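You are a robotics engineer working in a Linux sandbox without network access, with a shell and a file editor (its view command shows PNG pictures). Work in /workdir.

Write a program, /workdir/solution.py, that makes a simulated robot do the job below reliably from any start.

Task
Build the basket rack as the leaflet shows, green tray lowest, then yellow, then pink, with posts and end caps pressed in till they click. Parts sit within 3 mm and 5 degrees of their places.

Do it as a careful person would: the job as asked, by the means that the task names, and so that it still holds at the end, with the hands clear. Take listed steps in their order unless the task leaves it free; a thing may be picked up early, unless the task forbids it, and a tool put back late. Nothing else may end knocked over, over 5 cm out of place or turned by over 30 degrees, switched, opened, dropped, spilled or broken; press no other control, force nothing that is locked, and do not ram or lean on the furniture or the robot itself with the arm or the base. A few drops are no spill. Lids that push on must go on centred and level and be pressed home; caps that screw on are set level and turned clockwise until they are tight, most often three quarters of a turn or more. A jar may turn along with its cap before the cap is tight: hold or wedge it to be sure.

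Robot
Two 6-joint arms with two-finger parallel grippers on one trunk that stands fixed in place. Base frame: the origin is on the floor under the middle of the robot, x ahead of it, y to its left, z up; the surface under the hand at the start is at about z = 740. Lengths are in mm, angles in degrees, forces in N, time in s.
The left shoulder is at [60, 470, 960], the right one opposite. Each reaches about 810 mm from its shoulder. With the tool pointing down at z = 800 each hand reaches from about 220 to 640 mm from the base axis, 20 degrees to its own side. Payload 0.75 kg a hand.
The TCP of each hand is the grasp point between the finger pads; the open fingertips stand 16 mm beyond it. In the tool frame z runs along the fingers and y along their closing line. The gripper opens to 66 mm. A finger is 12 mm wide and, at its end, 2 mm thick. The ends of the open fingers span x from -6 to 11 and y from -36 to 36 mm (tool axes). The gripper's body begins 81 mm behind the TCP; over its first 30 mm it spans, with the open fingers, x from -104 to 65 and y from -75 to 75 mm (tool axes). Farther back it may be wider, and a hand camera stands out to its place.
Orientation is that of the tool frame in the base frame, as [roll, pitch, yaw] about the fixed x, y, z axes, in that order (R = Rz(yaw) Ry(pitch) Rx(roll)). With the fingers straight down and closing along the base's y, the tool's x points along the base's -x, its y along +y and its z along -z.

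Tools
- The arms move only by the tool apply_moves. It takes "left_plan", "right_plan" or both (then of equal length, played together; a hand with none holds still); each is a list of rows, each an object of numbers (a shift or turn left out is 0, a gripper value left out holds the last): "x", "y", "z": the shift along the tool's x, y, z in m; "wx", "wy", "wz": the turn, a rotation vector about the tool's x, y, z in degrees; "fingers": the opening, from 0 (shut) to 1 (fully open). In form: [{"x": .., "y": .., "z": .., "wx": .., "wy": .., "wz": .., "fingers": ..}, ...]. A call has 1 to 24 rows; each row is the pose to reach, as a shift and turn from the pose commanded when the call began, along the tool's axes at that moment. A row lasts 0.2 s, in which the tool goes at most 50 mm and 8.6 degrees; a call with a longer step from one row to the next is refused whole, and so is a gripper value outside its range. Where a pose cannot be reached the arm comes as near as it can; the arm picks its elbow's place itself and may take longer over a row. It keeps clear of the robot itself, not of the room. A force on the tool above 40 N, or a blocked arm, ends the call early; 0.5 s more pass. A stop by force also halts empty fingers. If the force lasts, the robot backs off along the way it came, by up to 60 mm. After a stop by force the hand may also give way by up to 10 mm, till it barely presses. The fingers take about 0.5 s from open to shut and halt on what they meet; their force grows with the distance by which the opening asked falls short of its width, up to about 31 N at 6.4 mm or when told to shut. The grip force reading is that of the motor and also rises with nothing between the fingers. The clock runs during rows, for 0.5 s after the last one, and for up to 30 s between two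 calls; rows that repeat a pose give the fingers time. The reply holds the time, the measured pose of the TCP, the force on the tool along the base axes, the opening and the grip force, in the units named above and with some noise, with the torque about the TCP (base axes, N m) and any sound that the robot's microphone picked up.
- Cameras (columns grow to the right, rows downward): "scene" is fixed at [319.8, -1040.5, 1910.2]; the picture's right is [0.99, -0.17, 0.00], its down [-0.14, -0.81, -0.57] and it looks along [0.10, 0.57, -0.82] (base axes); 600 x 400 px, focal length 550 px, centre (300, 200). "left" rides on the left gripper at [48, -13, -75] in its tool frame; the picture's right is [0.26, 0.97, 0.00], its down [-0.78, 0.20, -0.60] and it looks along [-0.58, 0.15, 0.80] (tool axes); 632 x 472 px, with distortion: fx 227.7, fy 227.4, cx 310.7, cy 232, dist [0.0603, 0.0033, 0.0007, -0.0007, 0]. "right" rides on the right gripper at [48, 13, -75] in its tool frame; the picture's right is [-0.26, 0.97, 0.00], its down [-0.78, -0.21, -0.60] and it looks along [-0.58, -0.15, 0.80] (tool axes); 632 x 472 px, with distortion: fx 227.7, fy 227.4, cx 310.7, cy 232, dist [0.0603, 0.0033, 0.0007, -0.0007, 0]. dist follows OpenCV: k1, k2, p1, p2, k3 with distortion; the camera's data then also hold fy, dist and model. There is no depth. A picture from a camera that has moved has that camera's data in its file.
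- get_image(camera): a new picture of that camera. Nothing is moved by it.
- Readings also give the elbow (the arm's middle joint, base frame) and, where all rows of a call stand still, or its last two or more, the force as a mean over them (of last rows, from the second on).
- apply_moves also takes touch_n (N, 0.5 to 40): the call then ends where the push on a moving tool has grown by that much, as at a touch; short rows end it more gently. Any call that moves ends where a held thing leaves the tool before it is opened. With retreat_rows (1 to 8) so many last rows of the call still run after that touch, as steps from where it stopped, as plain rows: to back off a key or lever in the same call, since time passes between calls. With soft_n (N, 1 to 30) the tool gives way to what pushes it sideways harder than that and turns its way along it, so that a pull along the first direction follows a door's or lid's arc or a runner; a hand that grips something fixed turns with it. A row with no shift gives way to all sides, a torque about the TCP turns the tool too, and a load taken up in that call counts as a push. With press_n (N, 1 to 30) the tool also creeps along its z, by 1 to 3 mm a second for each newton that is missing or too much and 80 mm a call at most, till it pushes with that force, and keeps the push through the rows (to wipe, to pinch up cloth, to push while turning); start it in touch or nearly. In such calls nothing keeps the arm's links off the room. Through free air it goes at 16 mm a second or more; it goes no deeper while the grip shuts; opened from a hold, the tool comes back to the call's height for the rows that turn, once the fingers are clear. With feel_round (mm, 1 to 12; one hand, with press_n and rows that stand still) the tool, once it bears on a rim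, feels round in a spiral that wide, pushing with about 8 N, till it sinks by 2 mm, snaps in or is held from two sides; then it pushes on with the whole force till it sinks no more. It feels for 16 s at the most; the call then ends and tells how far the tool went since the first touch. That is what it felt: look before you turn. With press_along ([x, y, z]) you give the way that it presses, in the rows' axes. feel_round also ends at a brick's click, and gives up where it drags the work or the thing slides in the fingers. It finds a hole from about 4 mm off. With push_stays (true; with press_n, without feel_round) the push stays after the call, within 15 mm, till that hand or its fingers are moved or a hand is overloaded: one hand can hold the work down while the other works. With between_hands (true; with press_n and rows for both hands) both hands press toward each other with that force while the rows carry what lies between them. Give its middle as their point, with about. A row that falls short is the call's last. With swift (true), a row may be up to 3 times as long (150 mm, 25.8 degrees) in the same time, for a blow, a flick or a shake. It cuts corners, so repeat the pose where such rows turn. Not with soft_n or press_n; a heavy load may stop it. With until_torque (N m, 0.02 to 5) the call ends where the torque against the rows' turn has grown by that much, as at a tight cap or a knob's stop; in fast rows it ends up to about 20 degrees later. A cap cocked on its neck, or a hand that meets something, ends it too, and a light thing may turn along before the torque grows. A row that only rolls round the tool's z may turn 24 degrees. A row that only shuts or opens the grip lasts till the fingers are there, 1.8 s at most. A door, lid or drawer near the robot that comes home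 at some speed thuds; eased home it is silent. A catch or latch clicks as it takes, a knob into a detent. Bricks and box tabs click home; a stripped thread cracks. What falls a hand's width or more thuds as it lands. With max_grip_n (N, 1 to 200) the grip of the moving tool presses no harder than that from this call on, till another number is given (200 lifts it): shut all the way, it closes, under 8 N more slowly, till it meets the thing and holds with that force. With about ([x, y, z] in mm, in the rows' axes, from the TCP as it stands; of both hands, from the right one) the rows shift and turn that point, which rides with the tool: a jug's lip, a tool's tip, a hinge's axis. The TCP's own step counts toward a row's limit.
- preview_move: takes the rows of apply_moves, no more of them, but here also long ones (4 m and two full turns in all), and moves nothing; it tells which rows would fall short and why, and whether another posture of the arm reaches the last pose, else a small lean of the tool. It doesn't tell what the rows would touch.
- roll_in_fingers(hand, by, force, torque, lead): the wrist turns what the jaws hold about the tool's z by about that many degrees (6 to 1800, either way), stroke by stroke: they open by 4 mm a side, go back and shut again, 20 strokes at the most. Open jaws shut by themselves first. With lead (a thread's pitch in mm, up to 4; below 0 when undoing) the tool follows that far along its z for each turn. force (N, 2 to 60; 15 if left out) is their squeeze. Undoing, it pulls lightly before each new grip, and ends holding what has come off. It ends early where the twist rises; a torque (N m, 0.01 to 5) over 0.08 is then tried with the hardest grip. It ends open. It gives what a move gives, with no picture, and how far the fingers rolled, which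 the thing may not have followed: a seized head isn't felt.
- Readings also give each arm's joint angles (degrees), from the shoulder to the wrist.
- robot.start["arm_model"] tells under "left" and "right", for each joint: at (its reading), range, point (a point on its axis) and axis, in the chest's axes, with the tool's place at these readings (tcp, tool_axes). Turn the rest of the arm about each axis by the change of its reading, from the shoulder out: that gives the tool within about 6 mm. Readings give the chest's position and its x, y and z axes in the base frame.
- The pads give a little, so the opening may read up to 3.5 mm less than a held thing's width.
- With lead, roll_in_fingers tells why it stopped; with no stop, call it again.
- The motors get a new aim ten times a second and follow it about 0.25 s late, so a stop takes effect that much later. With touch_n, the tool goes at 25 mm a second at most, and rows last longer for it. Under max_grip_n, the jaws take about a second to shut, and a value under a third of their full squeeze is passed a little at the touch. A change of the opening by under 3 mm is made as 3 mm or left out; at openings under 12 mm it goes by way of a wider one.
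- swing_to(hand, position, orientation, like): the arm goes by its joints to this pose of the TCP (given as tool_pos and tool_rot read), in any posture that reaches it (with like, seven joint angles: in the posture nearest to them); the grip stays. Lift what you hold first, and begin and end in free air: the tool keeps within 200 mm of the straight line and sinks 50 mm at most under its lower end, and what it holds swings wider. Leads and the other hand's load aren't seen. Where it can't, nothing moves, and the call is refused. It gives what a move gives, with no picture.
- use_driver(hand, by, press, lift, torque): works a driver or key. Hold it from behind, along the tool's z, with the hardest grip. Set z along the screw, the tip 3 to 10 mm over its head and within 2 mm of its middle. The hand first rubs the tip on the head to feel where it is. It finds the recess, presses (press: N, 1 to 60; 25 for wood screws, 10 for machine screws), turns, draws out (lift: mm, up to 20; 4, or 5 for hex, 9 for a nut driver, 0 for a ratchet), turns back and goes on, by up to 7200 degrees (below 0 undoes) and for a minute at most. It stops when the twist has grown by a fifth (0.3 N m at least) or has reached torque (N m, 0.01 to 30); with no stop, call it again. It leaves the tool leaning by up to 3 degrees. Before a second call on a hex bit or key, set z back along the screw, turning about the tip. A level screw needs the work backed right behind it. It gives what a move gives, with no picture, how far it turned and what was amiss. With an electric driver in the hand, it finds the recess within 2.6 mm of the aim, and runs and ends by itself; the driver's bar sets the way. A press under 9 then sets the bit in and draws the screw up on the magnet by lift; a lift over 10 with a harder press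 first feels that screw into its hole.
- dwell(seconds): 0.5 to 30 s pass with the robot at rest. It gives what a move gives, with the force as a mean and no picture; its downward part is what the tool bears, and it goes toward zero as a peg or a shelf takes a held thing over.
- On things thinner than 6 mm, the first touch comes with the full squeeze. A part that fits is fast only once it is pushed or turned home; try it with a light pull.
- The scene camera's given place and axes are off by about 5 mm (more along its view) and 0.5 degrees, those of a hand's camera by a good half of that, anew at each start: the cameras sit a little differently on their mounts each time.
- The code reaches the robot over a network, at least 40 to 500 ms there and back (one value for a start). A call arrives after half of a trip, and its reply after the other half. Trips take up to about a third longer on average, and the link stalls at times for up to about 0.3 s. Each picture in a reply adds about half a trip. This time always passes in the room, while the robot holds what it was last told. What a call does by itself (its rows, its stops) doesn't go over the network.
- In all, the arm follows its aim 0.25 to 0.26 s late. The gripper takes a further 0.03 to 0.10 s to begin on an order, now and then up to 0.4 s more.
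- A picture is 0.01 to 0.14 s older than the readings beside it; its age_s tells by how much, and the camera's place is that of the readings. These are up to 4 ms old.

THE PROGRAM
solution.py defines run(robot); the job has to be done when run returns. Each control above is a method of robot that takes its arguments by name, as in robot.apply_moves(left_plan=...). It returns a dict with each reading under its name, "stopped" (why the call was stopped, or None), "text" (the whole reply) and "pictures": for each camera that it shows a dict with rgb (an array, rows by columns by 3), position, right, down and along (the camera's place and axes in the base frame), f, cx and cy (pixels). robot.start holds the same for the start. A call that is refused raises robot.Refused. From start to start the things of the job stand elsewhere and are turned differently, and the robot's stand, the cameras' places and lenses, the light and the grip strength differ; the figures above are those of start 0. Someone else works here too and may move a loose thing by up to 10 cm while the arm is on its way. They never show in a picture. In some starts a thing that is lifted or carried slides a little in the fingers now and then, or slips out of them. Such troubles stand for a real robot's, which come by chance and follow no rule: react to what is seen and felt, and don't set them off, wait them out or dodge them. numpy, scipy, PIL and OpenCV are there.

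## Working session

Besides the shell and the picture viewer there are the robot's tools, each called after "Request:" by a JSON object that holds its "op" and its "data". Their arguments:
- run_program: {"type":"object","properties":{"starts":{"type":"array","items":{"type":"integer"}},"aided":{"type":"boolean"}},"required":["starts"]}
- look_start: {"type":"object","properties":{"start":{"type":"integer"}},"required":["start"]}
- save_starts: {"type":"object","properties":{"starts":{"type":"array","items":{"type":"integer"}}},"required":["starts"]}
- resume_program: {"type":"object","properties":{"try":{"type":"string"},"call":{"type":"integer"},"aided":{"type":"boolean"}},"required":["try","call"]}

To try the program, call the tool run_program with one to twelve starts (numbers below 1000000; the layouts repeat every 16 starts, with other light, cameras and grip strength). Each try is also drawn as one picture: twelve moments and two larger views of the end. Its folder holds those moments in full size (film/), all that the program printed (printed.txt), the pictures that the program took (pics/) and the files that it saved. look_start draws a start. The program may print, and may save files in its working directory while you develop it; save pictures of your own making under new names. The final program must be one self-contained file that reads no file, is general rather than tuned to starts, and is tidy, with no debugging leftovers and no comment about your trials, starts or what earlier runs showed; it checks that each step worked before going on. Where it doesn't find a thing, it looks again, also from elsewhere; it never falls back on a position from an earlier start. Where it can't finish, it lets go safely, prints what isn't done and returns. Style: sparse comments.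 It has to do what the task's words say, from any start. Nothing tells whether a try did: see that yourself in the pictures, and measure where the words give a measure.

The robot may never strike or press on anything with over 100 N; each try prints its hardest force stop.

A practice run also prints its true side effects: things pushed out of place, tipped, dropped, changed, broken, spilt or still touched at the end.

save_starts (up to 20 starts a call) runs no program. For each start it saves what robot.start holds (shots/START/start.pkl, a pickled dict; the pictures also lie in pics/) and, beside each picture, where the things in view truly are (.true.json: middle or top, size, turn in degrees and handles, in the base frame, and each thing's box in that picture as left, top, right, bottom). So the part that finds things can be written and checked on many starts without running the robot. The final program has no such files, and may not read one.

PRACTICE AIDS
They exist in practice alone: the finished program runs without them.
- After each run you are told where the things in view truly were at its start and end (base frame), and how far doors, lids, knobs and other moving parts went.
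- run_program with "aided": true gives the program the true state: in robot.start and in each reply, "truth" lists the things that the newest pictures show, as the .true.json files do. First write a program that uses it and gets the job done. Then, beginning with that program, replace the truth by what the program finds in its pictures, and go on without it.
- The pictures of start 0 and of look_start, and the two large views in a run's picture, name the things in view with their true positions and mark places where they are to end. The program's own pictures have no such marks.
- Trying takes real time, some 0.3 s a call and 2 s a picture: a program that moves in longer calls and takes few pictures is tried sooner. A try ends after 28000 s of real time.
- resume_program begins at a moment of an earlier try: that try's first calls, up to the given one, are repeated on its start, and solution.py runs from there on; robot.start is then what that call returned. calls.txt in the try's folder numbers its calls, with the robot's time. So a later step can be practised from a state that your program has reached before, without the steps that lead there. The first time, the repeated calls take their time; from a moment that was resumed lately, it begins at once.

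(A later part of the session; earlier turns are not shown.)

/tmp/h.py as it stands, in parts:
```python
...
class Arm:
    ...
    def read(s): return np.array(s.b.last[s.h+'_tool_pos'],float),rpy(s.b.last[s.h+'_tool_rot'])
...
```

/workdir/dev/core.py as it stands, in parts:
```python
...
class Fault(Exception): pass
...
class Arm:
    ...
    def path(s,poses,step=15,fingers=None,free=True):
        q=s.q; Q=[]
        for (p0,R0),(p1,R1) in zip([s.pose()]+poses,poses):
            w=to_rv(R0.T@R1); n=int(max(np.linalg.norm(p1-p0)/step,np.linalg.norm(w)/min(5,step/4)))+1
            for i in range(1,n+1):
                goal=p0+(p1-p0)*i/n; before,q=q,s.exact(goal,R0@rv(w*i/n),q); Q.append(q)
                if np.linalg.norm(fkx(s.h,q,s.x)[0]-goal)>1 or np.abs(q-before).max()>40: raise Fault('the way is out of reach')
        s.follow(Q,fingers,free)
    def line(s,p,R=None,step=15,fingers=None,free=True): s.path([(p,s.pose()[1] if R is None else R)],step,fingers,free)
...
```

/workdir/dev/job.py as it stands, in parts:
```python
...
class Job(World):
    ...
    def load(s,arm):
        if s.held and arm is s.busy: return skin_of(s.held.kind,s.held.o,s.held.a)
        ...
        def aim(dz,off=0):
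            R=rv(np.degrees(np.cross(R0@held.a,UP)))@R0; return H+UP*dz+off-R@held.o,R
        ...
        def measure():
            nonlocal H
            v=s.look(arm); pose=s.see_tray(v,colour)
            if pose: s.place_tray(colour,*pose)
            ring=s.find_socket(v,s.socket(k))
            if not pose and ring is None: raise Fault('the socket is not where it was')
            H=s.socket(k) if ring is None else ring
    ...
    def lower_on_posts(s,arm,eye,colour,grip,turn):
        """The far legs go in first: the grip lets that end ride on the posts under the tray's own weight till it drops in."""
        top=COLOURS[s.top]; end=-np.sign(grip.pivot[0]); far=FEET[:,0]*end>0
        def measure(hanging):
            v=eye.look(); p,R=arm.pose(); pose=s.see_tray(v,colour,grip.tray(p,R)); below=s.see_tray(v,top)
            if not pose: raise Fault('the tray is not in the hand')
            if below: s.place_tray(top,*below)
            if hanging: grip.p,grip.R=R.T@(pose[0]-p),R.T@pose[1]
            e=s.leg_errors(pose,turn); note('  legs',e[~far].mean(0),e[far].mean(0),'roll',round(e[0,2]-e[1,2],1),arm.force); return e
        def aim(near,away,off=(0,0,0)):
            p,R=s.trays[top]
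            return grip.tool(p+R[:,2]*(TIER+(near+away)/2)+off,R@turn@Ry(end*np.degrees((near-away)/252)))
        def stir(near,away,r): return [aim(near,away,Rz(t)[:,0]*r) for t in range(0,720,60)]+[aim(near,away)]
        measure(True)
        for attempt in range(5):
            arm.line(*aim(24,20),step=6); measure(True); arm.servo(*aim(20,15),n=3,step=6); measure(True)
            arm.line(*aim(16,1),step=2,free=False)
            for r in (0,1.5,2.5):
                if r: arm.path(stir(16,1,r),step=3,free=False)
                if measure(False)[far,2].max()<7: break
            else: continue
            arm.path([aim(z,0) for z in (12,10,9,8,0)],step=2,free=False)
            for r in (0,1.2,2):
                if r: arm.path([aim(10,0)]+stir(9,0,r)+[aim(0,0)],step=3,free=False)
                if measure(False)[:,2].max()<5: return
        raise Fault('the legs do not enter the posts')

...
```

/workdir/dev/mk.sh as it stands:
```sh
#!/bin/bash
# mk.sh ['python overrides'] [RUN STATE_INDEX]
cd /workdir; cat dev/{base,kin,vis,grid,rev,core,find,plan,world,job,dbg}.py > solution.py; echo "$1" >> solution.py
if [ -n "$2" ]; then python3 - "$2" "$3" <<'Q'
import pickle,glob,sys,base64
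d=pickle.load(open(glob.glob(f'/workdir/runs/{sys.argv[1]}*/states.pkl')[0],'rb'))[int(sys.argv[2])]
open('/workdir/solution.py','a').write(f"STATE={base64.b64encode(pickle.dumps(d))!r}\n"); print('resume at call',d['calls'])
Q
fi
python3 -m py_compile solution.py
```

```bash
cd /workdir && cat runs/021_start0/notes.txt; ls runs/021_start0 runs/021_start0/film; cat runs/021_start0/printed.txt | tail; grep -n -E "press|in \[|snap|==" runs/017_start0/notes.txt | head -60
```

```text
276/0 == tray yellow left [134.7 -0. 44.2] [572.7 -32. 884.]
278/1 grid g 122 39 0 1.8
280/2 grid y 84 18 11 0.5
283/3 grid y 78 8 11 0.6
288/3 rim [-0.1 -0.2 0.5] 8.8 [-2.1 -0.1 -0.2]
290/4 grid y 68 18 7 1.1
290/4 carried [-0.7 -1.2 0.3]
290/4 haul 0.0
292/5 grid y 143 26 24 0.7
292/5 grid g 92 18 3 0.2
292/5 legs [-3. -1.3 27.4] [-4.6 -1.3 26.7] roll -1.6 [-1.7 0.7 -0.4]
294/6 grid y 143 27 32 0.8
294/6 grid g 88 15 0 0.1
294/6 legs [0.6 1.1 23.3] [-0.1 1.1 17.9] roll -0.6 [-6.3 3.8 -0.1]
298/7 grid y 146 31 25 0.5
298/7 grid g 77 15 6 0.1
298/7 legs [0.3 0.9 18.2] [-0.2 0.9 13.1] roll -0.2 [-5.2 2.9 -2.2]
300/8 grid y 150 35 27 0.4
300/8 grid g 66 14 3 0.2
300/8 legs [-0.3 -0.2 15.1] [0.2 0.2 0.7] roll 0.1 [-4.7 3.3 -1.]
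302/9 grid y 144 28 27 0.8
302/9 grid g 78 14 3 1.0
302/9 legs [1.1 -3.5 10.4] [1.4 -3.5 13.1] roll 0.1 [1.7 -0.5 9.7]
304/10 grid y 146 29 28 3.4
304/10 grid g 68 12 0 4.0
304/10 legs [0.8 -0.9 4.7] [-0.8 -0.9 7.1] roll 7.9 [1.9 -1.3 1.9]
306/11 grid y 148 33 22 3.7
306/11 grid g 68 12 3 2.2
306/11 legs [-0.1 0.1 1.7] [3.1 0.1 1.2] roll 5.9 [3.6 -3.5 1.2]
310/12 grid y 155 48 20 34.8
310/12 put [579.1 -29.7 819.1] [-0.9 -15.6 90.9]
310/12 legs [-0.3 10.9 -65.2 -0.3 11.1 -67.2 -0.9 1.7 2.5 -0.8 1.9 0.6]
310/12 == tray yellow left [134.7 -0. 44.2] [579.8 -36.1 884.]
313/13 grid g 24 9 3 4.6
313/13 FAULT the rack is not where it was
313/13 END seated 4 top 0 faults 1 t 533.2 cpu 3
runs/021_start0:
calls.txt
film
film.png
log.pkl
moves.pkl
notes.txt
pics
printed.txt
solution.py
states.pkl

runs/021_start0/film:
00_236s.png
01_249s.png
02_277s.png
03_292s.png
04_327s.png
05_346s.png
06_384s.png
07_405s.png
08_455s.png
09_479s.png
10_533s.png
11_534s.png
313/13 FAULT the rack is not where it was
313/13 END seated 4 top 0 faults 1 t 533.2 cpu 3
1:136/0 == fetch right post [428.1 -680.1 751.1] [1. -0. 0.] {'lean': 60, 'flip': 0, 'along': 58, 'deep': 8.5, 'w': 34, 'aside': 0} 0
11:160/4 in [0.5 -0.1 5.] [2.2 1.2 0.6] [1.3 -0.8 4.6]
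15:167/5 in [-0.8 -0.1 4.1] [0.7 -0.1 -4.6] [-5.2 -1. 2.4]
16:169/5 TEXT heard: snap
17:170/5 press 12 [0.7 0.3 -1.2] [-2.6 -1.7 16.1]
18:173/5 == fetch left post [415.1 -38.3 785.8] [0. -0. 1.] {'lean': 45, 'flip': 0, 'along': 68, 'deep': 6, 'w': 34, 'aside': 0} 3
24:194/10 == fetch left post [416.2 -38. 787.6] [-0. 0. 1.] {'lean': 45, 'flip': 0, 'along': 68, 'deep': 6, 'w': 34, 'aside': 0} 3
30:213/15 == fetch left post [416.3 -38.5 787.1] [-0. 0. 1.] {'lean': 45, 'flip': 0, 'along': 68, 'deep': 6, 'w': 34, 'aside': 0} 3
46:243/21 in [-0.4 -0.9 4.] [1.1 -1. -4.4] [0.1 -0.3 1.6]
47:246/21 TEXT heard: snap
48:247/21 press 16 [-0.6 0.2 -4.1] [0.3 -0.7 20.7]
49:250/21 == fetch right post [408.5 -546.8 751.1] [0.7 0.7 0.] {'lean': 60, 'flip': 0, 'along': 58, 'deep': 8.5, 'w': 34, 'aside': 0} 1
60:270/25 in [-0.1 -0.8 3.7] [0.4 -0.3 -5.1] [-0.5 0.1 2.1]
61:272/25 TEXT heard: snap
62:273/25 press 12 [-0.1 -0.3 -1.4] [0.8 0.8 16.1]
63:276/25 == tray yellow left [134.7 -0. 44.2] [572.7 -32. 884.]
```

```bash
cd /workdir && cat dev/pv.py && python3 dev/pv.py 021 7 8 9 10 && cp v/a.png v/b.png; cat runs/017_start0/notes.txt | sed -n 1,64p | cut -c1-150; grep -n -E "press|snap" runs/016_start0/notes.txt runs/008*/printed.txt | head
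```

```text
import sys,glob,numpy as np,cv2
# pv.py RUN i j k ... : montage of program pictures (1-based view numbers as in notes.txt)
fs=sorted(glob.glob(f'/workdir/runs/{sys.argv[1]}/pics/*.png'),key=lambda f:int(f.split('/')[-1].split('_')[0])); fs=[f for f in fs if '/000_' not in f]
ims=[]
for i in sys.argv[2:]:
    im=cv2.imread(fs[int(i)-1] if int(i)>0 else fs[int(i)]); im=np.clip(im*1.25,0,255).astype(np.uint8); cv2.putText(im,i,(8,22),0,.7,(0,0,255),2); ims.append(im)
n=2 if len(ims)<=4 else 3
while len(ims)%n and len(ims)>n: ims.append(ims[0]*0)
M=np.vstack([np.hstack(ims[i:i+n]) for i in range(0,len(ims),n)])
if n==3: M=cv2.resize(M,None,fx=.75,fy=.75,interpolation=cv2.INTER_AREA)
cv2.imwrite('/workdir/v/a.png',M)
136/0 == fetch right post [428.1 -680.1 751.1] [1. -0. 0.] {'lean': 60, 'flip': 0, 'along': 58, 'deep': 8.5, 'w': 34, 'aside': 0} 0
139/1 part [0.2 0. -0.] 0.97
141/2 part [0. -0.1 -0.2] 0.99
146/2 grip [-0.2 0.2 -0.3] 19.4 15.6
153/3 held [0. -0.1 0.9] 0.7 0.84 0.96
153/3 grid g 69 12 0 1.0
153/3 ring [0.5 0.2 0.1] 0.75 39
159/4 held [0.2 0.1 -0.3] 0.3 0.79 0.87
159/4 grid g 64 10 0 0.6
159/4 ring [0.2 -0.3 0.1] 0.85 41
160/4 in [0.5 -0.1 5.] [2.2 1.2 0.6] [1.3 -0.8 4.6]
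166/5 held [-0. 0.1 0.] 0.1 0.71 0.77
166/5 grid g 67 14 0 0.5
166/5 ring [0.2 -0.4 0.] 0.71 38
167/5 in [-0.8 -0.1 4.1] [0.7 -0.1 -4.6] [-5.2 -1. 2.4]
169/5 TEXT heard: snap
170/5 press 12 [0.7 0.3 -1.2] [-2.6 -1.7 16.1]
173/5 == fetch left post [415.1 -38.3 785.8] [0. -0. 1.] {'lean': 45, 'flip': 0, 'along': 68, 'deep': 6, 'w': 34, 'aside': 0} 3
176/6 part [1.1 -0. 1.2] 0.82
178/7 part [-0.2 0. 0.1] 0.81
184/7 FAULT the fingers did not reach the part
194/10 rescan [415.1 -38.3 785.8] 3
194/10 parts 6 4
194/10 == fetch left post [416.2 -38. 787.6] [-0. 0. 1.] {'lean': 45, 'flip': 0, 'along': 68, 'deep': 6, 'w': 34, 'aside': 0} 3
196/11 part [-0.8 -0.4 -0.1] 0.86
198/12 part [0.7 -0.1 -0.4] 0.82
203/12 FAULT the fingers did not reach the part
213/15 rescan [416.2 -38. 787.6] 3
213/15 parts 6 4
213/15 == fetch left post [416.3 -38.5 787.1] [-0. 0. 1.] {'lean': 45, 'flip': 0, 'along': 68, 'deep': 6, 'w': 34, 'aside': 0} 3
215/16 part [-0.5 -0. 0.1] 0.81
217/17 part [0.1 -0. -0.4] 0.78
222/17 grip [0.5 2.1 -1.4] 19.4 20
228/18 held [-0.9 -3.4 -0.] 3.3 0.75 0.92
228/18 grid g 83 14 6 0.6
228/18 ring [-0.2 0.3 0.] 0.76 28
234/19 held [0. 0. 0.1] 0.6 0.88 0.97
234/19 grid g 90 12 6 0.1
234/19 ring [-0.2 0. 0.] 0.75 30
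240/20 held [0.1 -0.1 0.] 0.3 0.93 0.97
240/20 grid g 93 13 3 0.2
240/20 ring [-0.3 0.2 0.] 0.73 24
242/21 held [-0. 0. 0.] 0.1 0.84 0.95
242/21 grid g 93 14 0 0.3
242/21 ring [-0.3 0.2 0.] 0.88 30
243/21 in [-0.4 -0.9 4.] [1.1 -1. -4.4] [0.1 -0.3 1.6]
246/21 TEXT heard: snap
247/21 press 16 [-0.6 0.2 -4.1] [0.3 -0.7 20.7]
250/21 == fetch right post [408.5 -546.8 751.1] [0.7 0.7 0.] {'lean': 60, 'flip': 0, 'along': 58, 'deep': 8.5, 'w': 34, 'aside': 0} 1
253/22 part [-0.1 -0.1 -0.4] 0.96
255/23 part [0.1 0.1 0.] 0.99
259/23 grip [0.4 -0.4 -0.4] 19.4 8.0
266/24 held poor 0.39 0.3
266/24 held [-7.8 0.3 11.8] 12.2 0.75 0.71
266/24 grid green None
266/24 ring [0.7 -1.4 0.3] 0.94 53
269/25 held [0.1 -0.2 -0.1] 0.6 0.79 0.72
269/25 grid g 17 5 0 1.3
269/25 ring [0.7 -1.3 0.1] 0.97 35
270/25 in [-0.1 -0.8 3.7] [0.4 -0.3 -5.1] [-0.5 0.1 2.1]
272/25 TEXT heard: snap
273/25 press 12 [-0.1 -0.3 -1.4] [0.8 0.8 16.1]
276/25 == tray yellow left [134.7 -0. 44.2] [572.7 -32. 884.]
278/26 grid g 91 23 0 1.0
runs/016_start0/notes.txt:43:132/37 TEXT heard: snap
runs/016_start0/notes.txt:44:133/37 press 20 [-1.7 -0.1 -4.8] [3.2 -1.6 22.9]
runs/008_start0/printed.txt:14:  SOUND 61.2 heard: snap
runs/008_start0/printed.txt:20:pressed tip-H [-10.   -2.3 -18.3] tilt [ 4.2 -0.1] held [53.7  0.4 42. ] 0.26 0.08 H [ 649.2 -291.4  784. ] None F [ 6.9  1.8 23. ]
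runs/008_start0/printed.txt:32:  SOUND 110.1 heard: snap
runs/008_start0/printed.txt:38:pressed tip-H [ -6.   -2.2 -17.2] tilt [1.5 1. ] held [48.4 -0.8 46.7] 0.23 0.01 H [ 494.2 -288.3  784.1] (106, np.int64(10)) F [ 1.1  1.2 21.7]Traceback (most recent call last):
  File "/workdir/dev/pv.py", line 6, in <module>
    im=cv2.imread(fs[int(i)-1] if int(i)>0 else fs[int(i)]); im=np.clip(im*1.25,0,255).astype(np.uint8); cv2.putText(im,i,(8,22),0,.7,(0,0,255),2); ims.append(im)
                  ~~^^^^^^^^^^
IndexError: list index out of range
```

View /workdir/v/b.png

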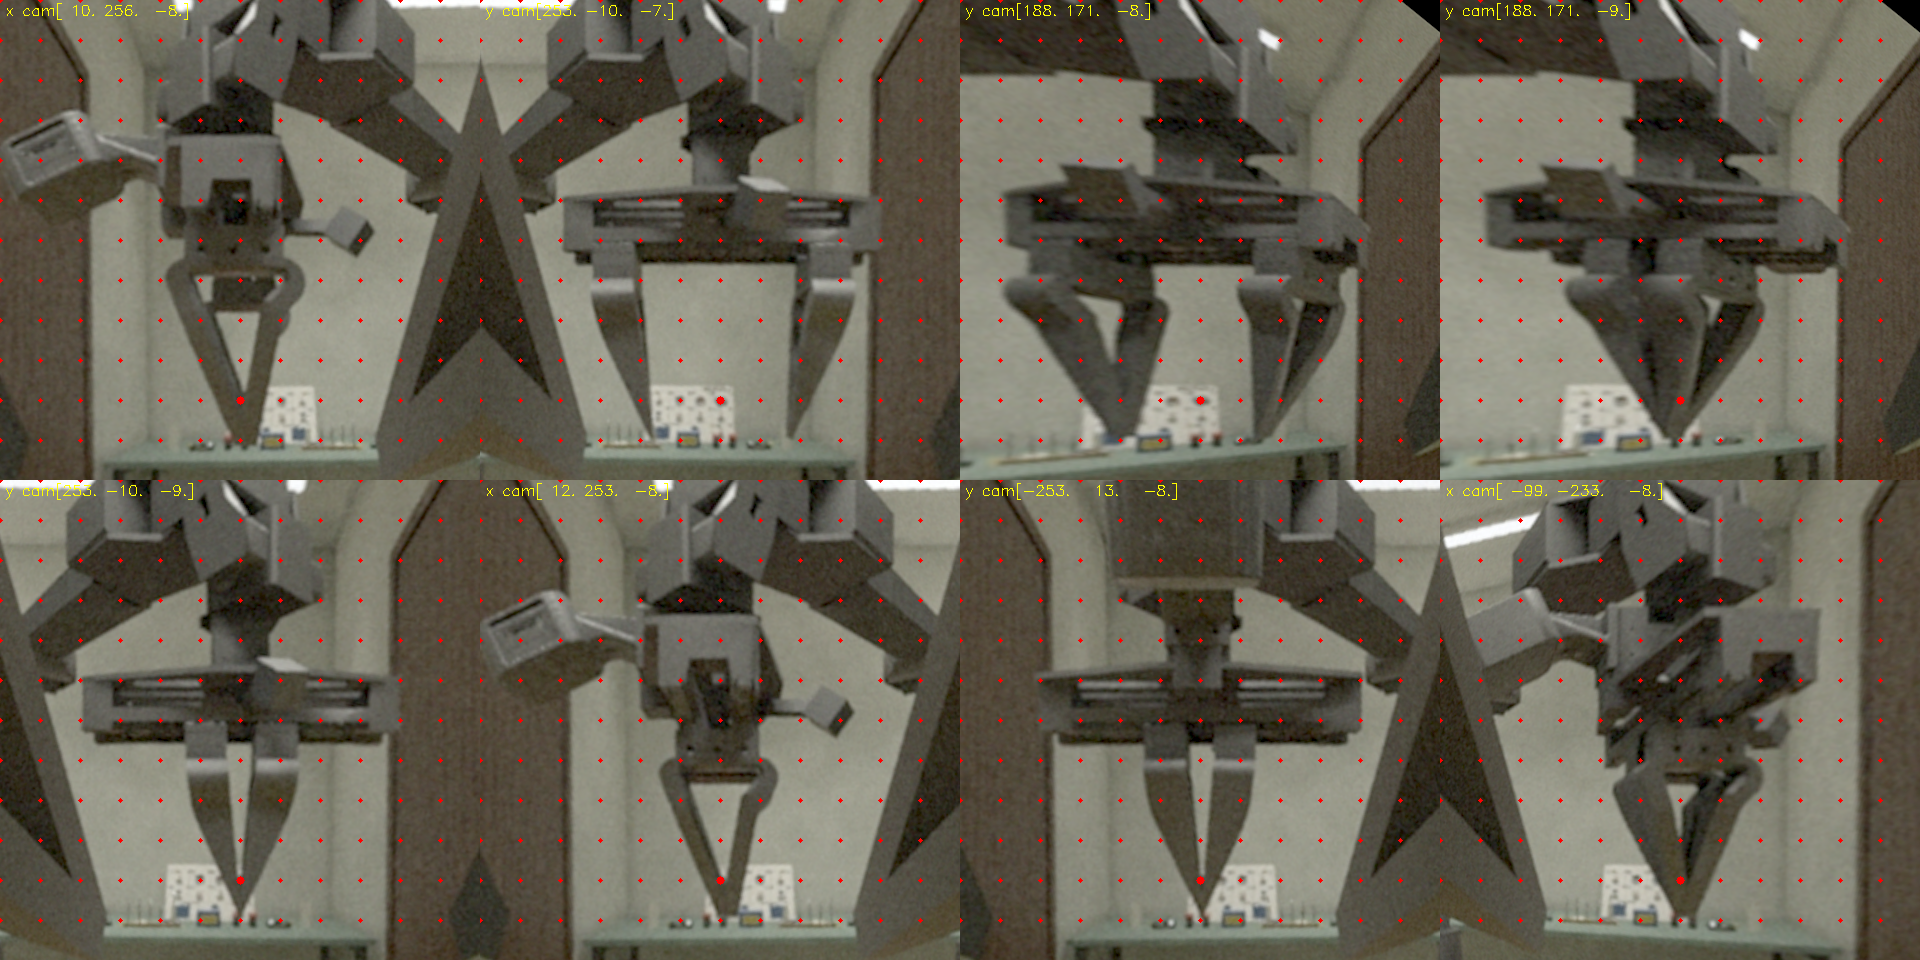

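```bash
cd /workdir && ls runs/021_start0/pics | head -40; cat > dev/pv.py <<'E'
import sys,glob,pickle,numpy as np,cv2
# pv.py RUN i j k ... : montage of program pictures (1-based view numbers as in notes.txt); env CROP=x0,y0,x1,y1 K=zoom
import os
D=pickle.load(open(glob.glob(f'/workdir/runs/{sys.argv[1]}*/log.pkl')[0],'rb'))[1]
ims=[]
for i in sys.argv[2:]:
    im=cv2.imdecode(D[int(i)-1 if int(i)>0 else int(i)]['rgb'],1)[...,::-1]; im=np.clip(im*1.25,0,255).astype(np.uint8)
    if 'CROP' in os.environ:
        x0,y0,x1,y1=map(int,os.environ['CROP'].split(',')); k=float(os.environ.get('K',2)); im=cv2.resize(im[y0:y1,x0:x1],None,fx=k,fy=k,interpolation=cv2.INTER_CUBIC)
    im=np.ascontiguousarray(im); cv2.putText(im,i,(8,22),0,.7,(0,0,255),2); ims.append(im)
n=2 if len(ims)<=4 else 3
while len(ims)%n and len(ims)>n: ims.append(ims[0]*0)
M=np.vstack([np.hstack(ims[i:i+n]) for i in range(0,len(ims),n)])
if M.shape[1]>1500: M=cv2.resize(M,None,fx=1500/M.shape[1],fy=1500/M.shape[1],interpolation=cv2.INTER_AREA)
cv2.imwrite('/workdir/v/a.png',M)
E
python3 dev/pv.py 021 7 8 9 10
```

```text
320_right.json
320_right.png
322_left.json
322_left.png
326_left.json
326_left.png
333_left.json
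333_left.png
335_right.json
335_right.png
337_right.json
337_right.png
341_right.json
341_right.png
344_right.json
344_right.png
346_right.json
346_right.png
348_right.json
348_right.png
350_right.json
350_right.png
354_right.json
354_right.png
358_right.json
358_right.png
```

View /workdir/v/a.png

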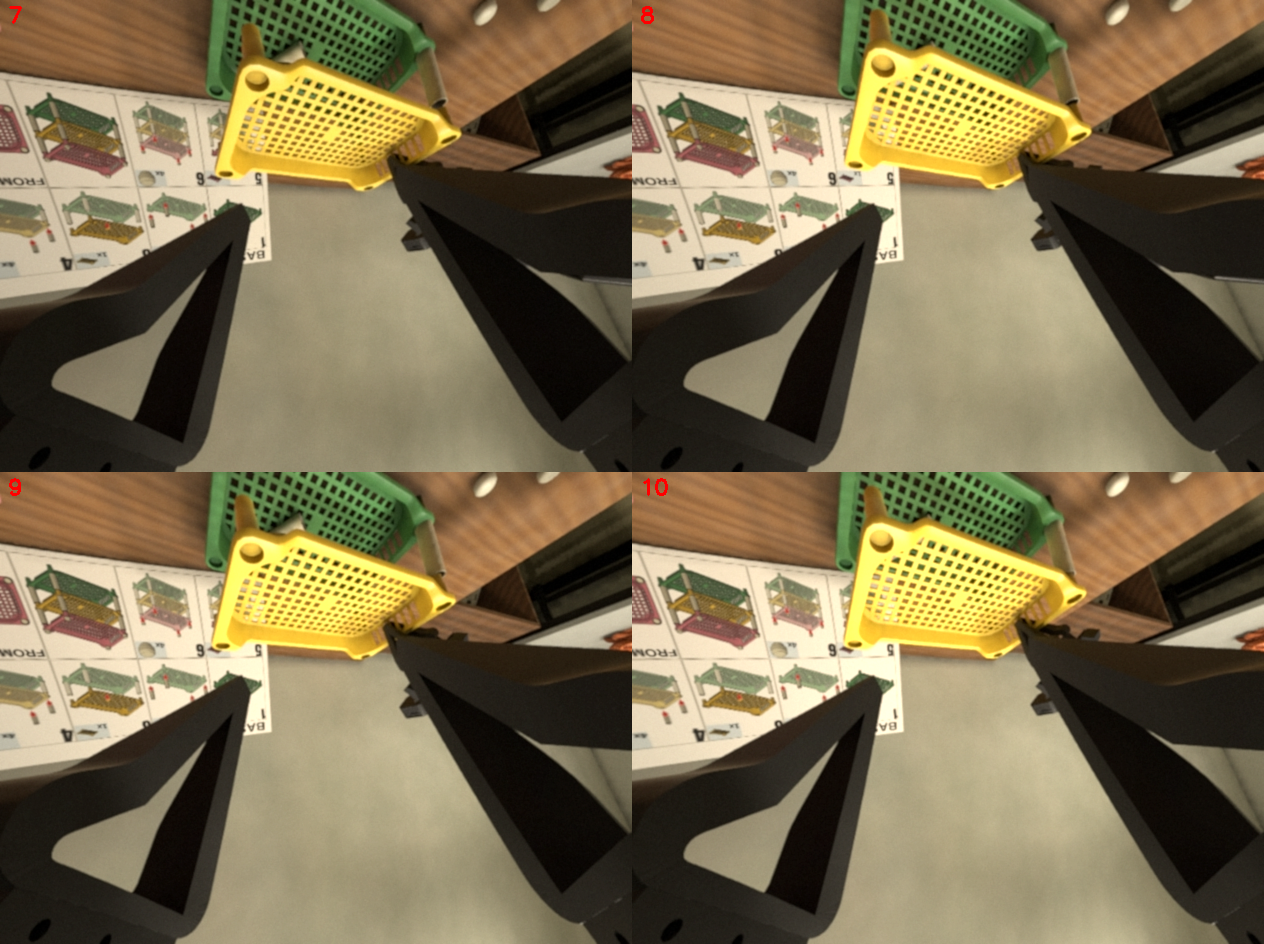

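```bash
cd /workdir && python3 dev/pv.py 021 1 4 5 6; grep -n "" runs/021_start0/calls.txt | sed -n '312,345p' | cut -c1-150
```

```text
312:312 533.2 s apply_moves
313:313 533.5 s get_image
```

View /workdir/v/a.png

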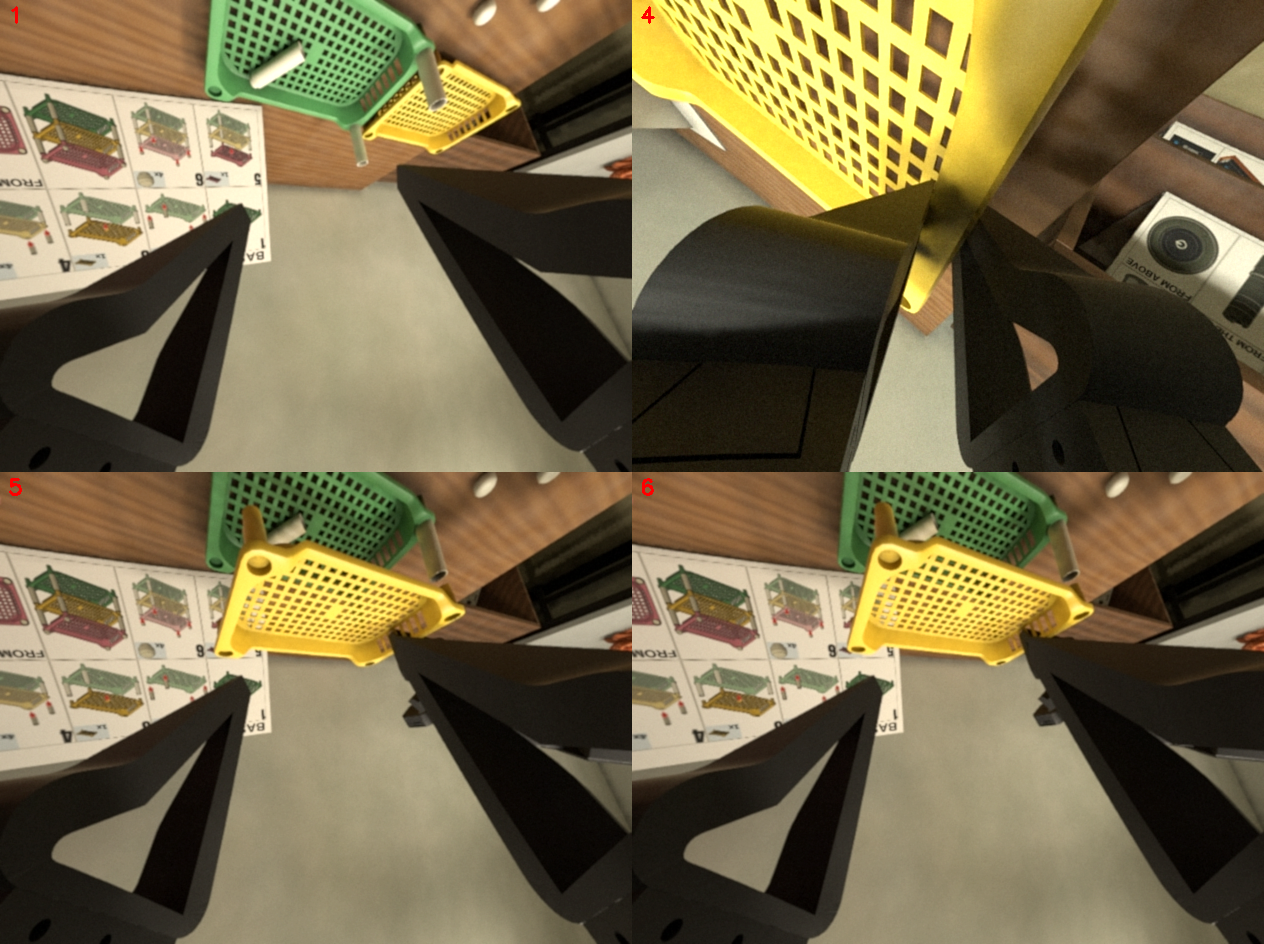

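```bash
cd /workdir && python3 dev/pv.py 017 5 22 25 26; cat runs/017_start0/calls.txt | sed -n '1,3p;160,176p'; cat runs/021_start0/calls.txt | sed -n '160,176p'; ls runs/021_start0/film runs/017_start0/film
```

```text
1 3.9 s apply_moves
2 7.7 s apply_moves
3 7.9 s get_image
160 277.0 s apply_moves
161 278.3 s apply_moves
162 279.5 s apply_moves
163 280.7 s apply_moves
164 281.8 s apply_moves
165 283.0 s apply_moves
166 283.3 s get_image
167 285.5 s apply_moves
168 286.7 s apply_moves
169 287.8 s apply_moves
170 289.0 s apply_moves
171 290.4 s apply_moves
172 291.9 s apply_moves
173 293.9 s apply_moves
174 299.0 s apply_moves
175 304.6 s apply_moves
176 304.9 s get_image
160 277.0 s apply_moves
161 278.3 s apply_moves
162 279.5 s apply_moves
163 280.7 s apply_moves
164 281.8 s apply_moves
165 283.0 s apply_moves
166 283.3 s get_image
167 285.5 s apply_moves
168 286.7 s apply_moves
169 287.8 s apply_moves
170 289.0 s apply_moves
171 290.4 s apply_moves
172 292.3 s apply_moves
173 294.3 s apply_moves
174 299.4 s apply_moves
175 305.0 s apply_moves
176 305.3 s get_image
runs/017_start0/film:
00_0s.png
01_26s.png
02_52s.png
03_90s.png
04_118s.png
05_154s.png
06_186s.png
07_236s.png
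08_292s.png
09_364s.png
10_449s.png
11_547s.png

runs/021_start0/film:
00_236s.png
01_249s.png
02_277s.png
03_292s.png
04_327s.png
05_346s.png
06_384s.png
07_405s.png
08_455s.png
09_479s.png
10_533s.png
11_534s.png
```

View /workdir/v/a.png

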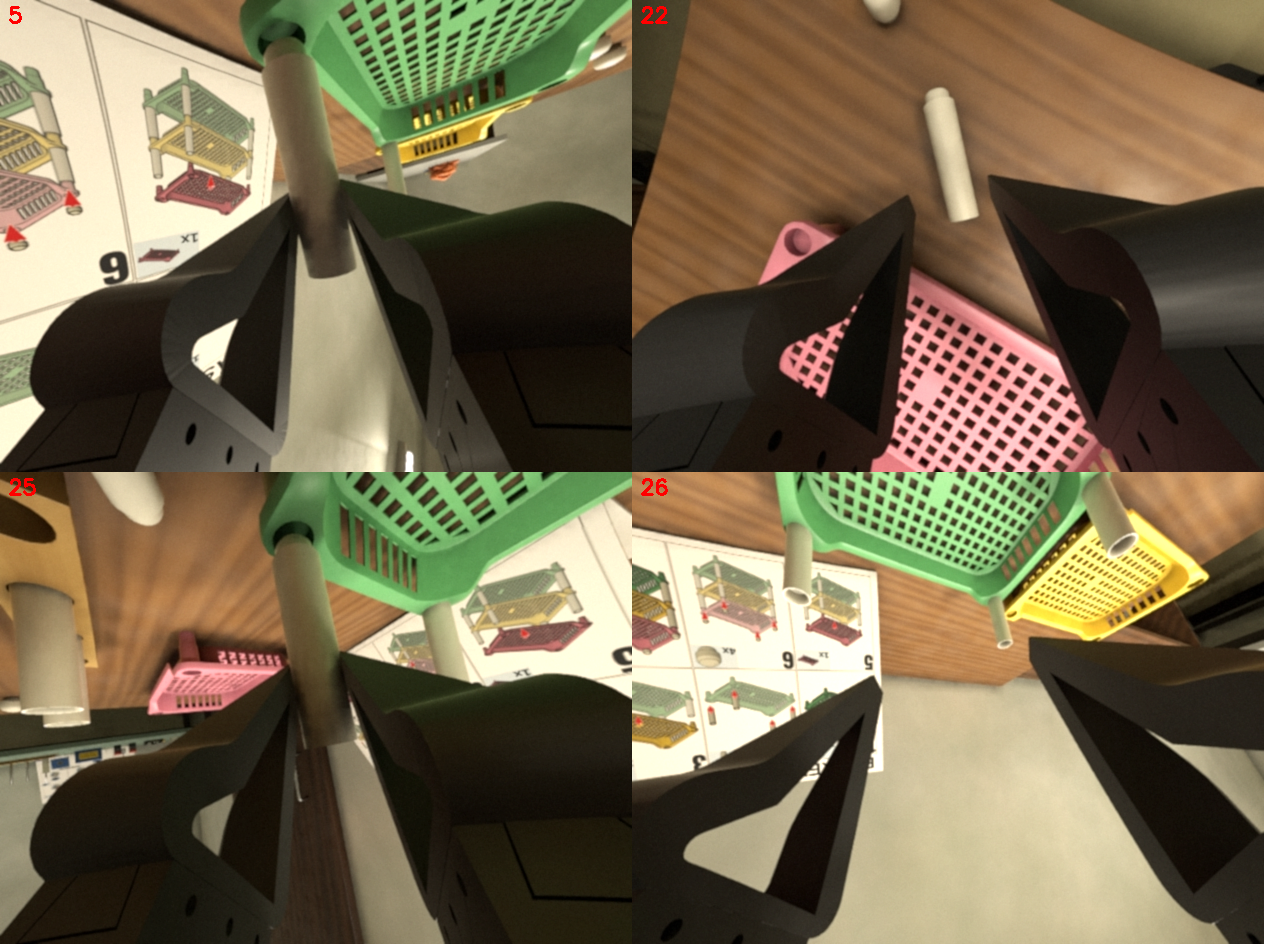

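View /workdir/runs/021_start0/film.png

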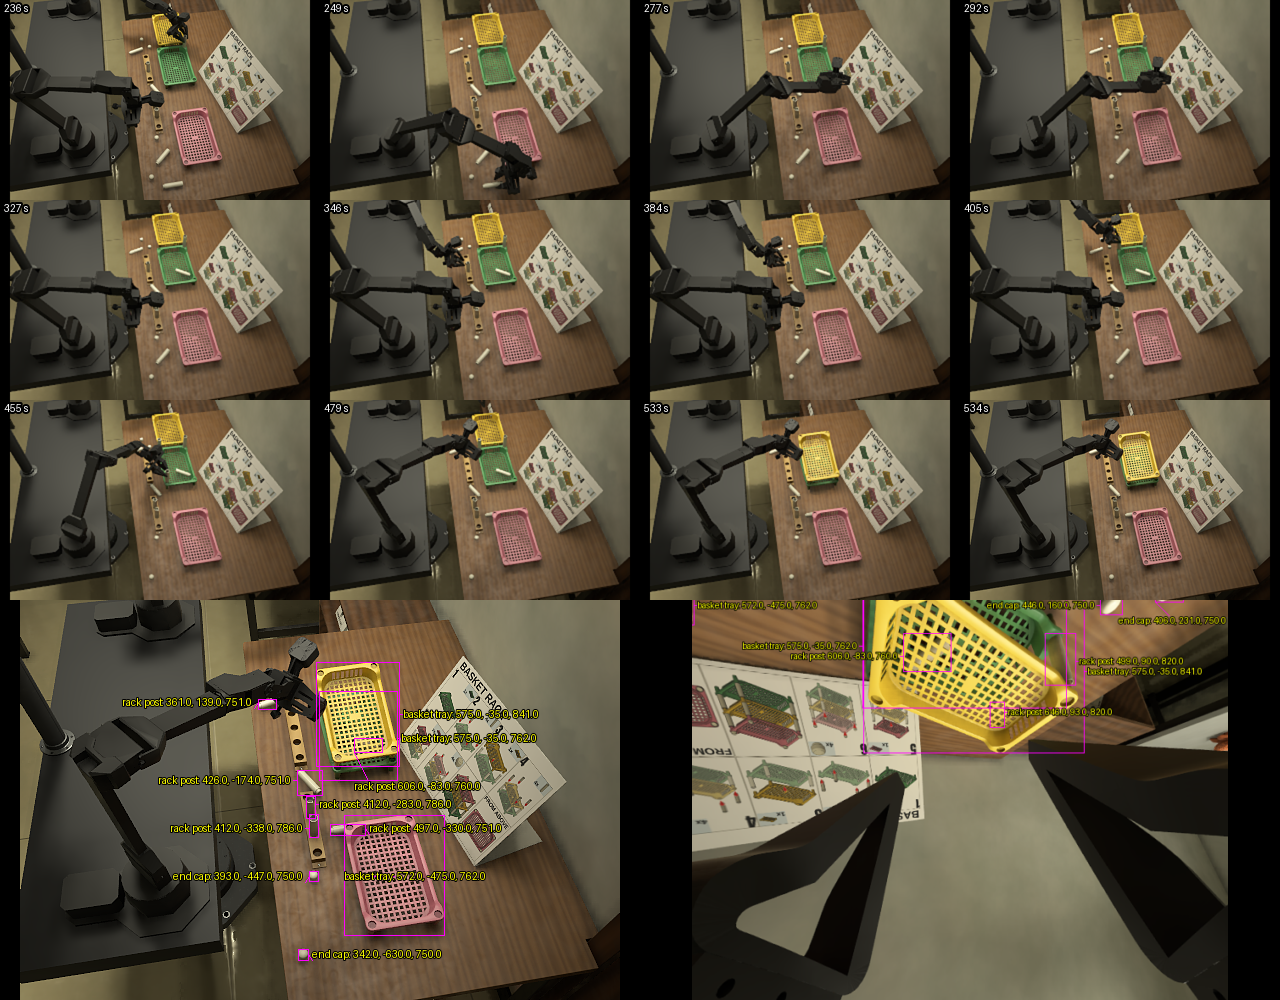

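```bash
cd /workdir
python3 - <<'E'
s=open('dev/job.py').read()
a=s.index("            arm.path([aim(z,0) for z in (12,10,9,8,0)]"); b=s.index("        raise Fault('the legs do not enter")
s=s[:a]+'''            arm.path([aim(z,0) for z in (13,11,10,9,6)],step=2,free=False)
            for r in (0,1.5,2.5):
                if r: arm.path(stir(7,0,r)+[aim(6,0)],step=3,free=False)
                if measure(False)[:,2].max()<8.7: break
            else: continue
            arm.line(*aim(-1,-1),step=2,free=False)
            if measure(False)[:,2].max()<5: return
'''+s[b:]
open('dev/job.py','w').write(s)
E
dev/mk.sh 'MAXF=5'
```

```text
(no output)
```

Request:
{"op": "run_program", "data": {"starts": [0,2,5]}}

```text
start 0: the program ran to its end; ended at 605 s after 343 calls; force stops 0; side effects: rk post is still touched; rk post does not stay where it was left; picture: runs/022_start0/film.png
truly, at the start (base frame, mm): basket tray middle [572.0, -160.0, 762.0], turned -90.0 degrees; basket tray middle [585.0, 183.0, 762.0], turned -81.0 degrees; basket tray middle [572.0, -475.0, 762.0], turned -90.0 degrees; rack post middle [361.0, 139.0, 751.0], turned -162.0 degrees; rack post middle [412.0, 17.0, 786.0], turned -90.0 degrees; rack post middle [412.0, -38.0, 786.0], turned -90.0 degrees; rack post middle [457.0, -97.0, 751.0], turned 66.0 degrees; rack post middle [433.0, -171.0, 751.0], turned -63.0 degrees; rack post middle [412.0, -283.0, 786.0], turned -90.0 degrees; rack post middle [412.0, -338.0, 786.0], turned -90.0 degrees; rack post middle [406.0, -545.0, 751.0], turned -138.0 degrees; end cap middle [406.0, 231.0, 750.0], turned -120.0 degrees; end cap middle [446.0, 160.0, 750.0], turned 107.0 degrees; end cap middle [393.0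, -447.0, 750.0], turned -100.0 degrees; end cap middle [342.0, -630.0, 750.0], turned 91.0 degrees
truly, at the end (base frame, mm): basket tray middle [572.0, -37.0, 762.0], turned -90.0 degrees; basket tray middle [572.0, -37.0, 872.0], turned -90.0 degrees; basket tray middle [572.0, -475.0, 762.0], turned -90.0 degrees; rack post middle [499.0, 90.0, 820.0], turned -91.0 degrees; rack post middle [499.0, 89.0, 930.0], turned -79.0 degrees; rack post middle [645.0, -164.0, 820.0], turned -99.0 degrees; rack post middle [647.0, 88.0, 946.0], turned 130.0 degrees; rack post middle [412.0, -283.0, 786.0], turned -90.0 degrees; rack post middle [412.0, -338.0, 786.0], turned -90.0 degrees; rack post middle [497.0, -162.0, 820.0], turned 150.0 degrees; end cap middle [406.0, 231.0, 750.0], turned -120.0 degrees; end cap middle [446.0, 160.0, 750.0], turned 107.0 degrees; end cap middle [393.0, -447.0, 750.0], turned -100.0 degrees; end cap middle [342.0, -630.0, 750.0], turned 91.0 degrees; leaflet middle [827.0, -257.0, 873.0], turned -78.0 degrees
45/21 FAULT the tray is not where it was
260/69 FAULT the socket is not where it was
317/84 FAULT the socket is not where it was
330/89 FAULT the socket is not where it was
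343/94 FAULT the socket is not where it was
343/94 END seated 5 top 1 faults 5 t 604.7 cpu 36

start 2: the program ran to its end; ended at 235 s after 152 calls; force stops 0; side effects: rk low is still touched; picture: runs/022_start2/film.png
truly, at the start (base frame, mm): basket tray middle [592.0, -204.0, 762.0], turned -94.0 degrees; basket tray middle [585.0, 152.0, 762.0], turned -85.0 degrees; basket tray middle [621.0, -520.0, 762.0], turned 5.0 degrees; rack post middle [412.0, 72.0, 786.0], turned -90.0 degrees; rack post middle [412.0, 17.0, 786.0], turned -90.0 degrees; rack post middle [412.0, -38.0, 786.0], turned -90.0 degrees; rack post middle [423.0, -162.0, 751.0], turned -175.0 degrees; rack post middle [452.0, -232.0, 751.0], turned -83.0 degrees; rack post middle [412.0, -283.0, 786.0], turned -90.0 degrees; rack post middle [412.0, -338.0, 786.0], turned -90.0 degrees; rack post middle [337.0, -310.0, 751.0], turned 81.0 degrees; end cap middle [339.0, 76.0, 750.0], turned 170.0 degrees; end cap middle [508.0, -26.0, 750.0], turned -120.0 degrees; end cap middle [438.0, -453.0, 750.0], turned -109.0 degrees; end cap middle [385.0, -510.0, 750.0], turned -43.0 degrees
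truly, at the end (base frame, mm): basket tray middle [583.0, -208.0, 763.0], turned -90.0 degrees; basket tray middle [583.0, 283.0, 762.0], turned -91.0 degrees; basket tray middle [621.0, -520.0, 762.0], turned 5.0 degrees; rack post middle [412.0, 72.0, 786.0], turned -90.0 degrees; rack post middle [412.0, 17.0, 786.0], turned -90.0 degrees; rack post middle [412.0, -38.0, 786.0], turned -90.0 degrees; rack post middle [423.0, -162.0, 751.0], turned -175.0 degrees; rack post middle [452.0, -232.0, 751.0], turned -83.0 degrees; end cap middle [339.0, 76.0, 750.0], turned 170.0 degrees; end cap middle [438.0, -679.0, 750.0], turned 49.0 degrees; end cap middle [438.0, -453.0, 750.0], turned -109.0 degrees; end cap middle [385.0, -510.0, 750.0], turned -43.0 degrees; leaflet middle [824.0, -174.0, 873.0], turned -93.0 degrees
87/29 FAULT the grip missed the rim
103/34 FAULT the grip missed the rim
119/39 FAULT the grip missed the rim
134/44 FAULT the grip missed the rim
152/49 FAULT the grip missed the rim
152/49 END seated 0 top 0 faults 5 t 234.7 cpu 25

start 5: the program ran to its end; ended at 237 s after 135 calls; force stops 0; side effects: rk low is still touched; picture: runs/022_start5/film.png
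truly, at the start (base frame, mm): basket tray middle [594.0, -180.0, 762.0], turned -90.0 degrees; basket tray middle [598.0, 138.0, 762.0], turned -92.0 degrees; basket tray middle [583.0, -493.0, 762.0], turned -89.0 degrees; rack post middle [412.0, 72.0, 786.0], turned -90.0 degrees; rack post middle [412.0, 17.0, 786.0], turned -90.0 degrees; rack post middle [412.0, -38.0, 786.0], turned -90.0 degrees; rack post middle [410.0, -172.0, 750.0], turned 54.0 degrees; rack post middle [412.0, -228.0, 786.0], turned -90.0 degrees; rack post middle [412.0, -283.0, 786.0], turned -90.0 degrees; rack post middle [412.0, -338.0, 786.0], turned -90.0 degrees; rack post middle [436.0, -444.0, 751.0], turned -117.0 degrees; end cap middle [333.0, 197.0, 750.0], turned -82.0 degrees; end cap middle [348.0, -31.0, 750.0], turned 169.0 degrees; end cap middle [373.0, -488.0, 750.0], turned -173.0 degrees; end cap middle [449.0, -603.0, 750.0], turned 84.0 degrees
truly, at the end (base frame, mm): basket tray middle [586.0, -183.0, 762.0], turned -85.0 degrees; basket tray middle [597.0, 287.0, 762.0], turned -91.0 degrees; basket tray middle [583.0, -493.0, 762.0], turned -89.0 degrees; rack post middle [412.0, -38.0, 786.0], turned -90.0 degrees; rack post middle [410.0, -172.0, 750.0], turned 54.0 degrees; rack post middle [412.0, -228.0, 786.0], turned -90.0 degrees; rack post middle [412.0, -283.0, 786.0], turned -90.0 degrees; rack post middle [412.0, -338.0, 786.0], turned -90.0 degrees; rack post middle [436.0, -444.0, 751.0], turned -117.0 degrees; end cap middle [333.0, 197.0, 750.0], turned -82.0 degrees; end cap middle [348.0, -31.0, 750.0], turned 169.0 degrees; end cap middle [373.0, -488.0, 750.0], turned -173.0 degrees; end cap middle [449.0, -603.0, 750.0], turned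 84.0 degrees; leaflet middle [814.0, -115.0, 873.0], turned -87.0 degrees
67/24 FAULT the grip missed the rim
85/29 FAULT the grip missed the rim
100/34 FAULT the grip missed the rim
116/39 FAULT the grip missed the rim
135/44 FAULT the grip missed the rim
135/44 END seated 0 top 0 faults 5 t 236.8 cpu 20
```

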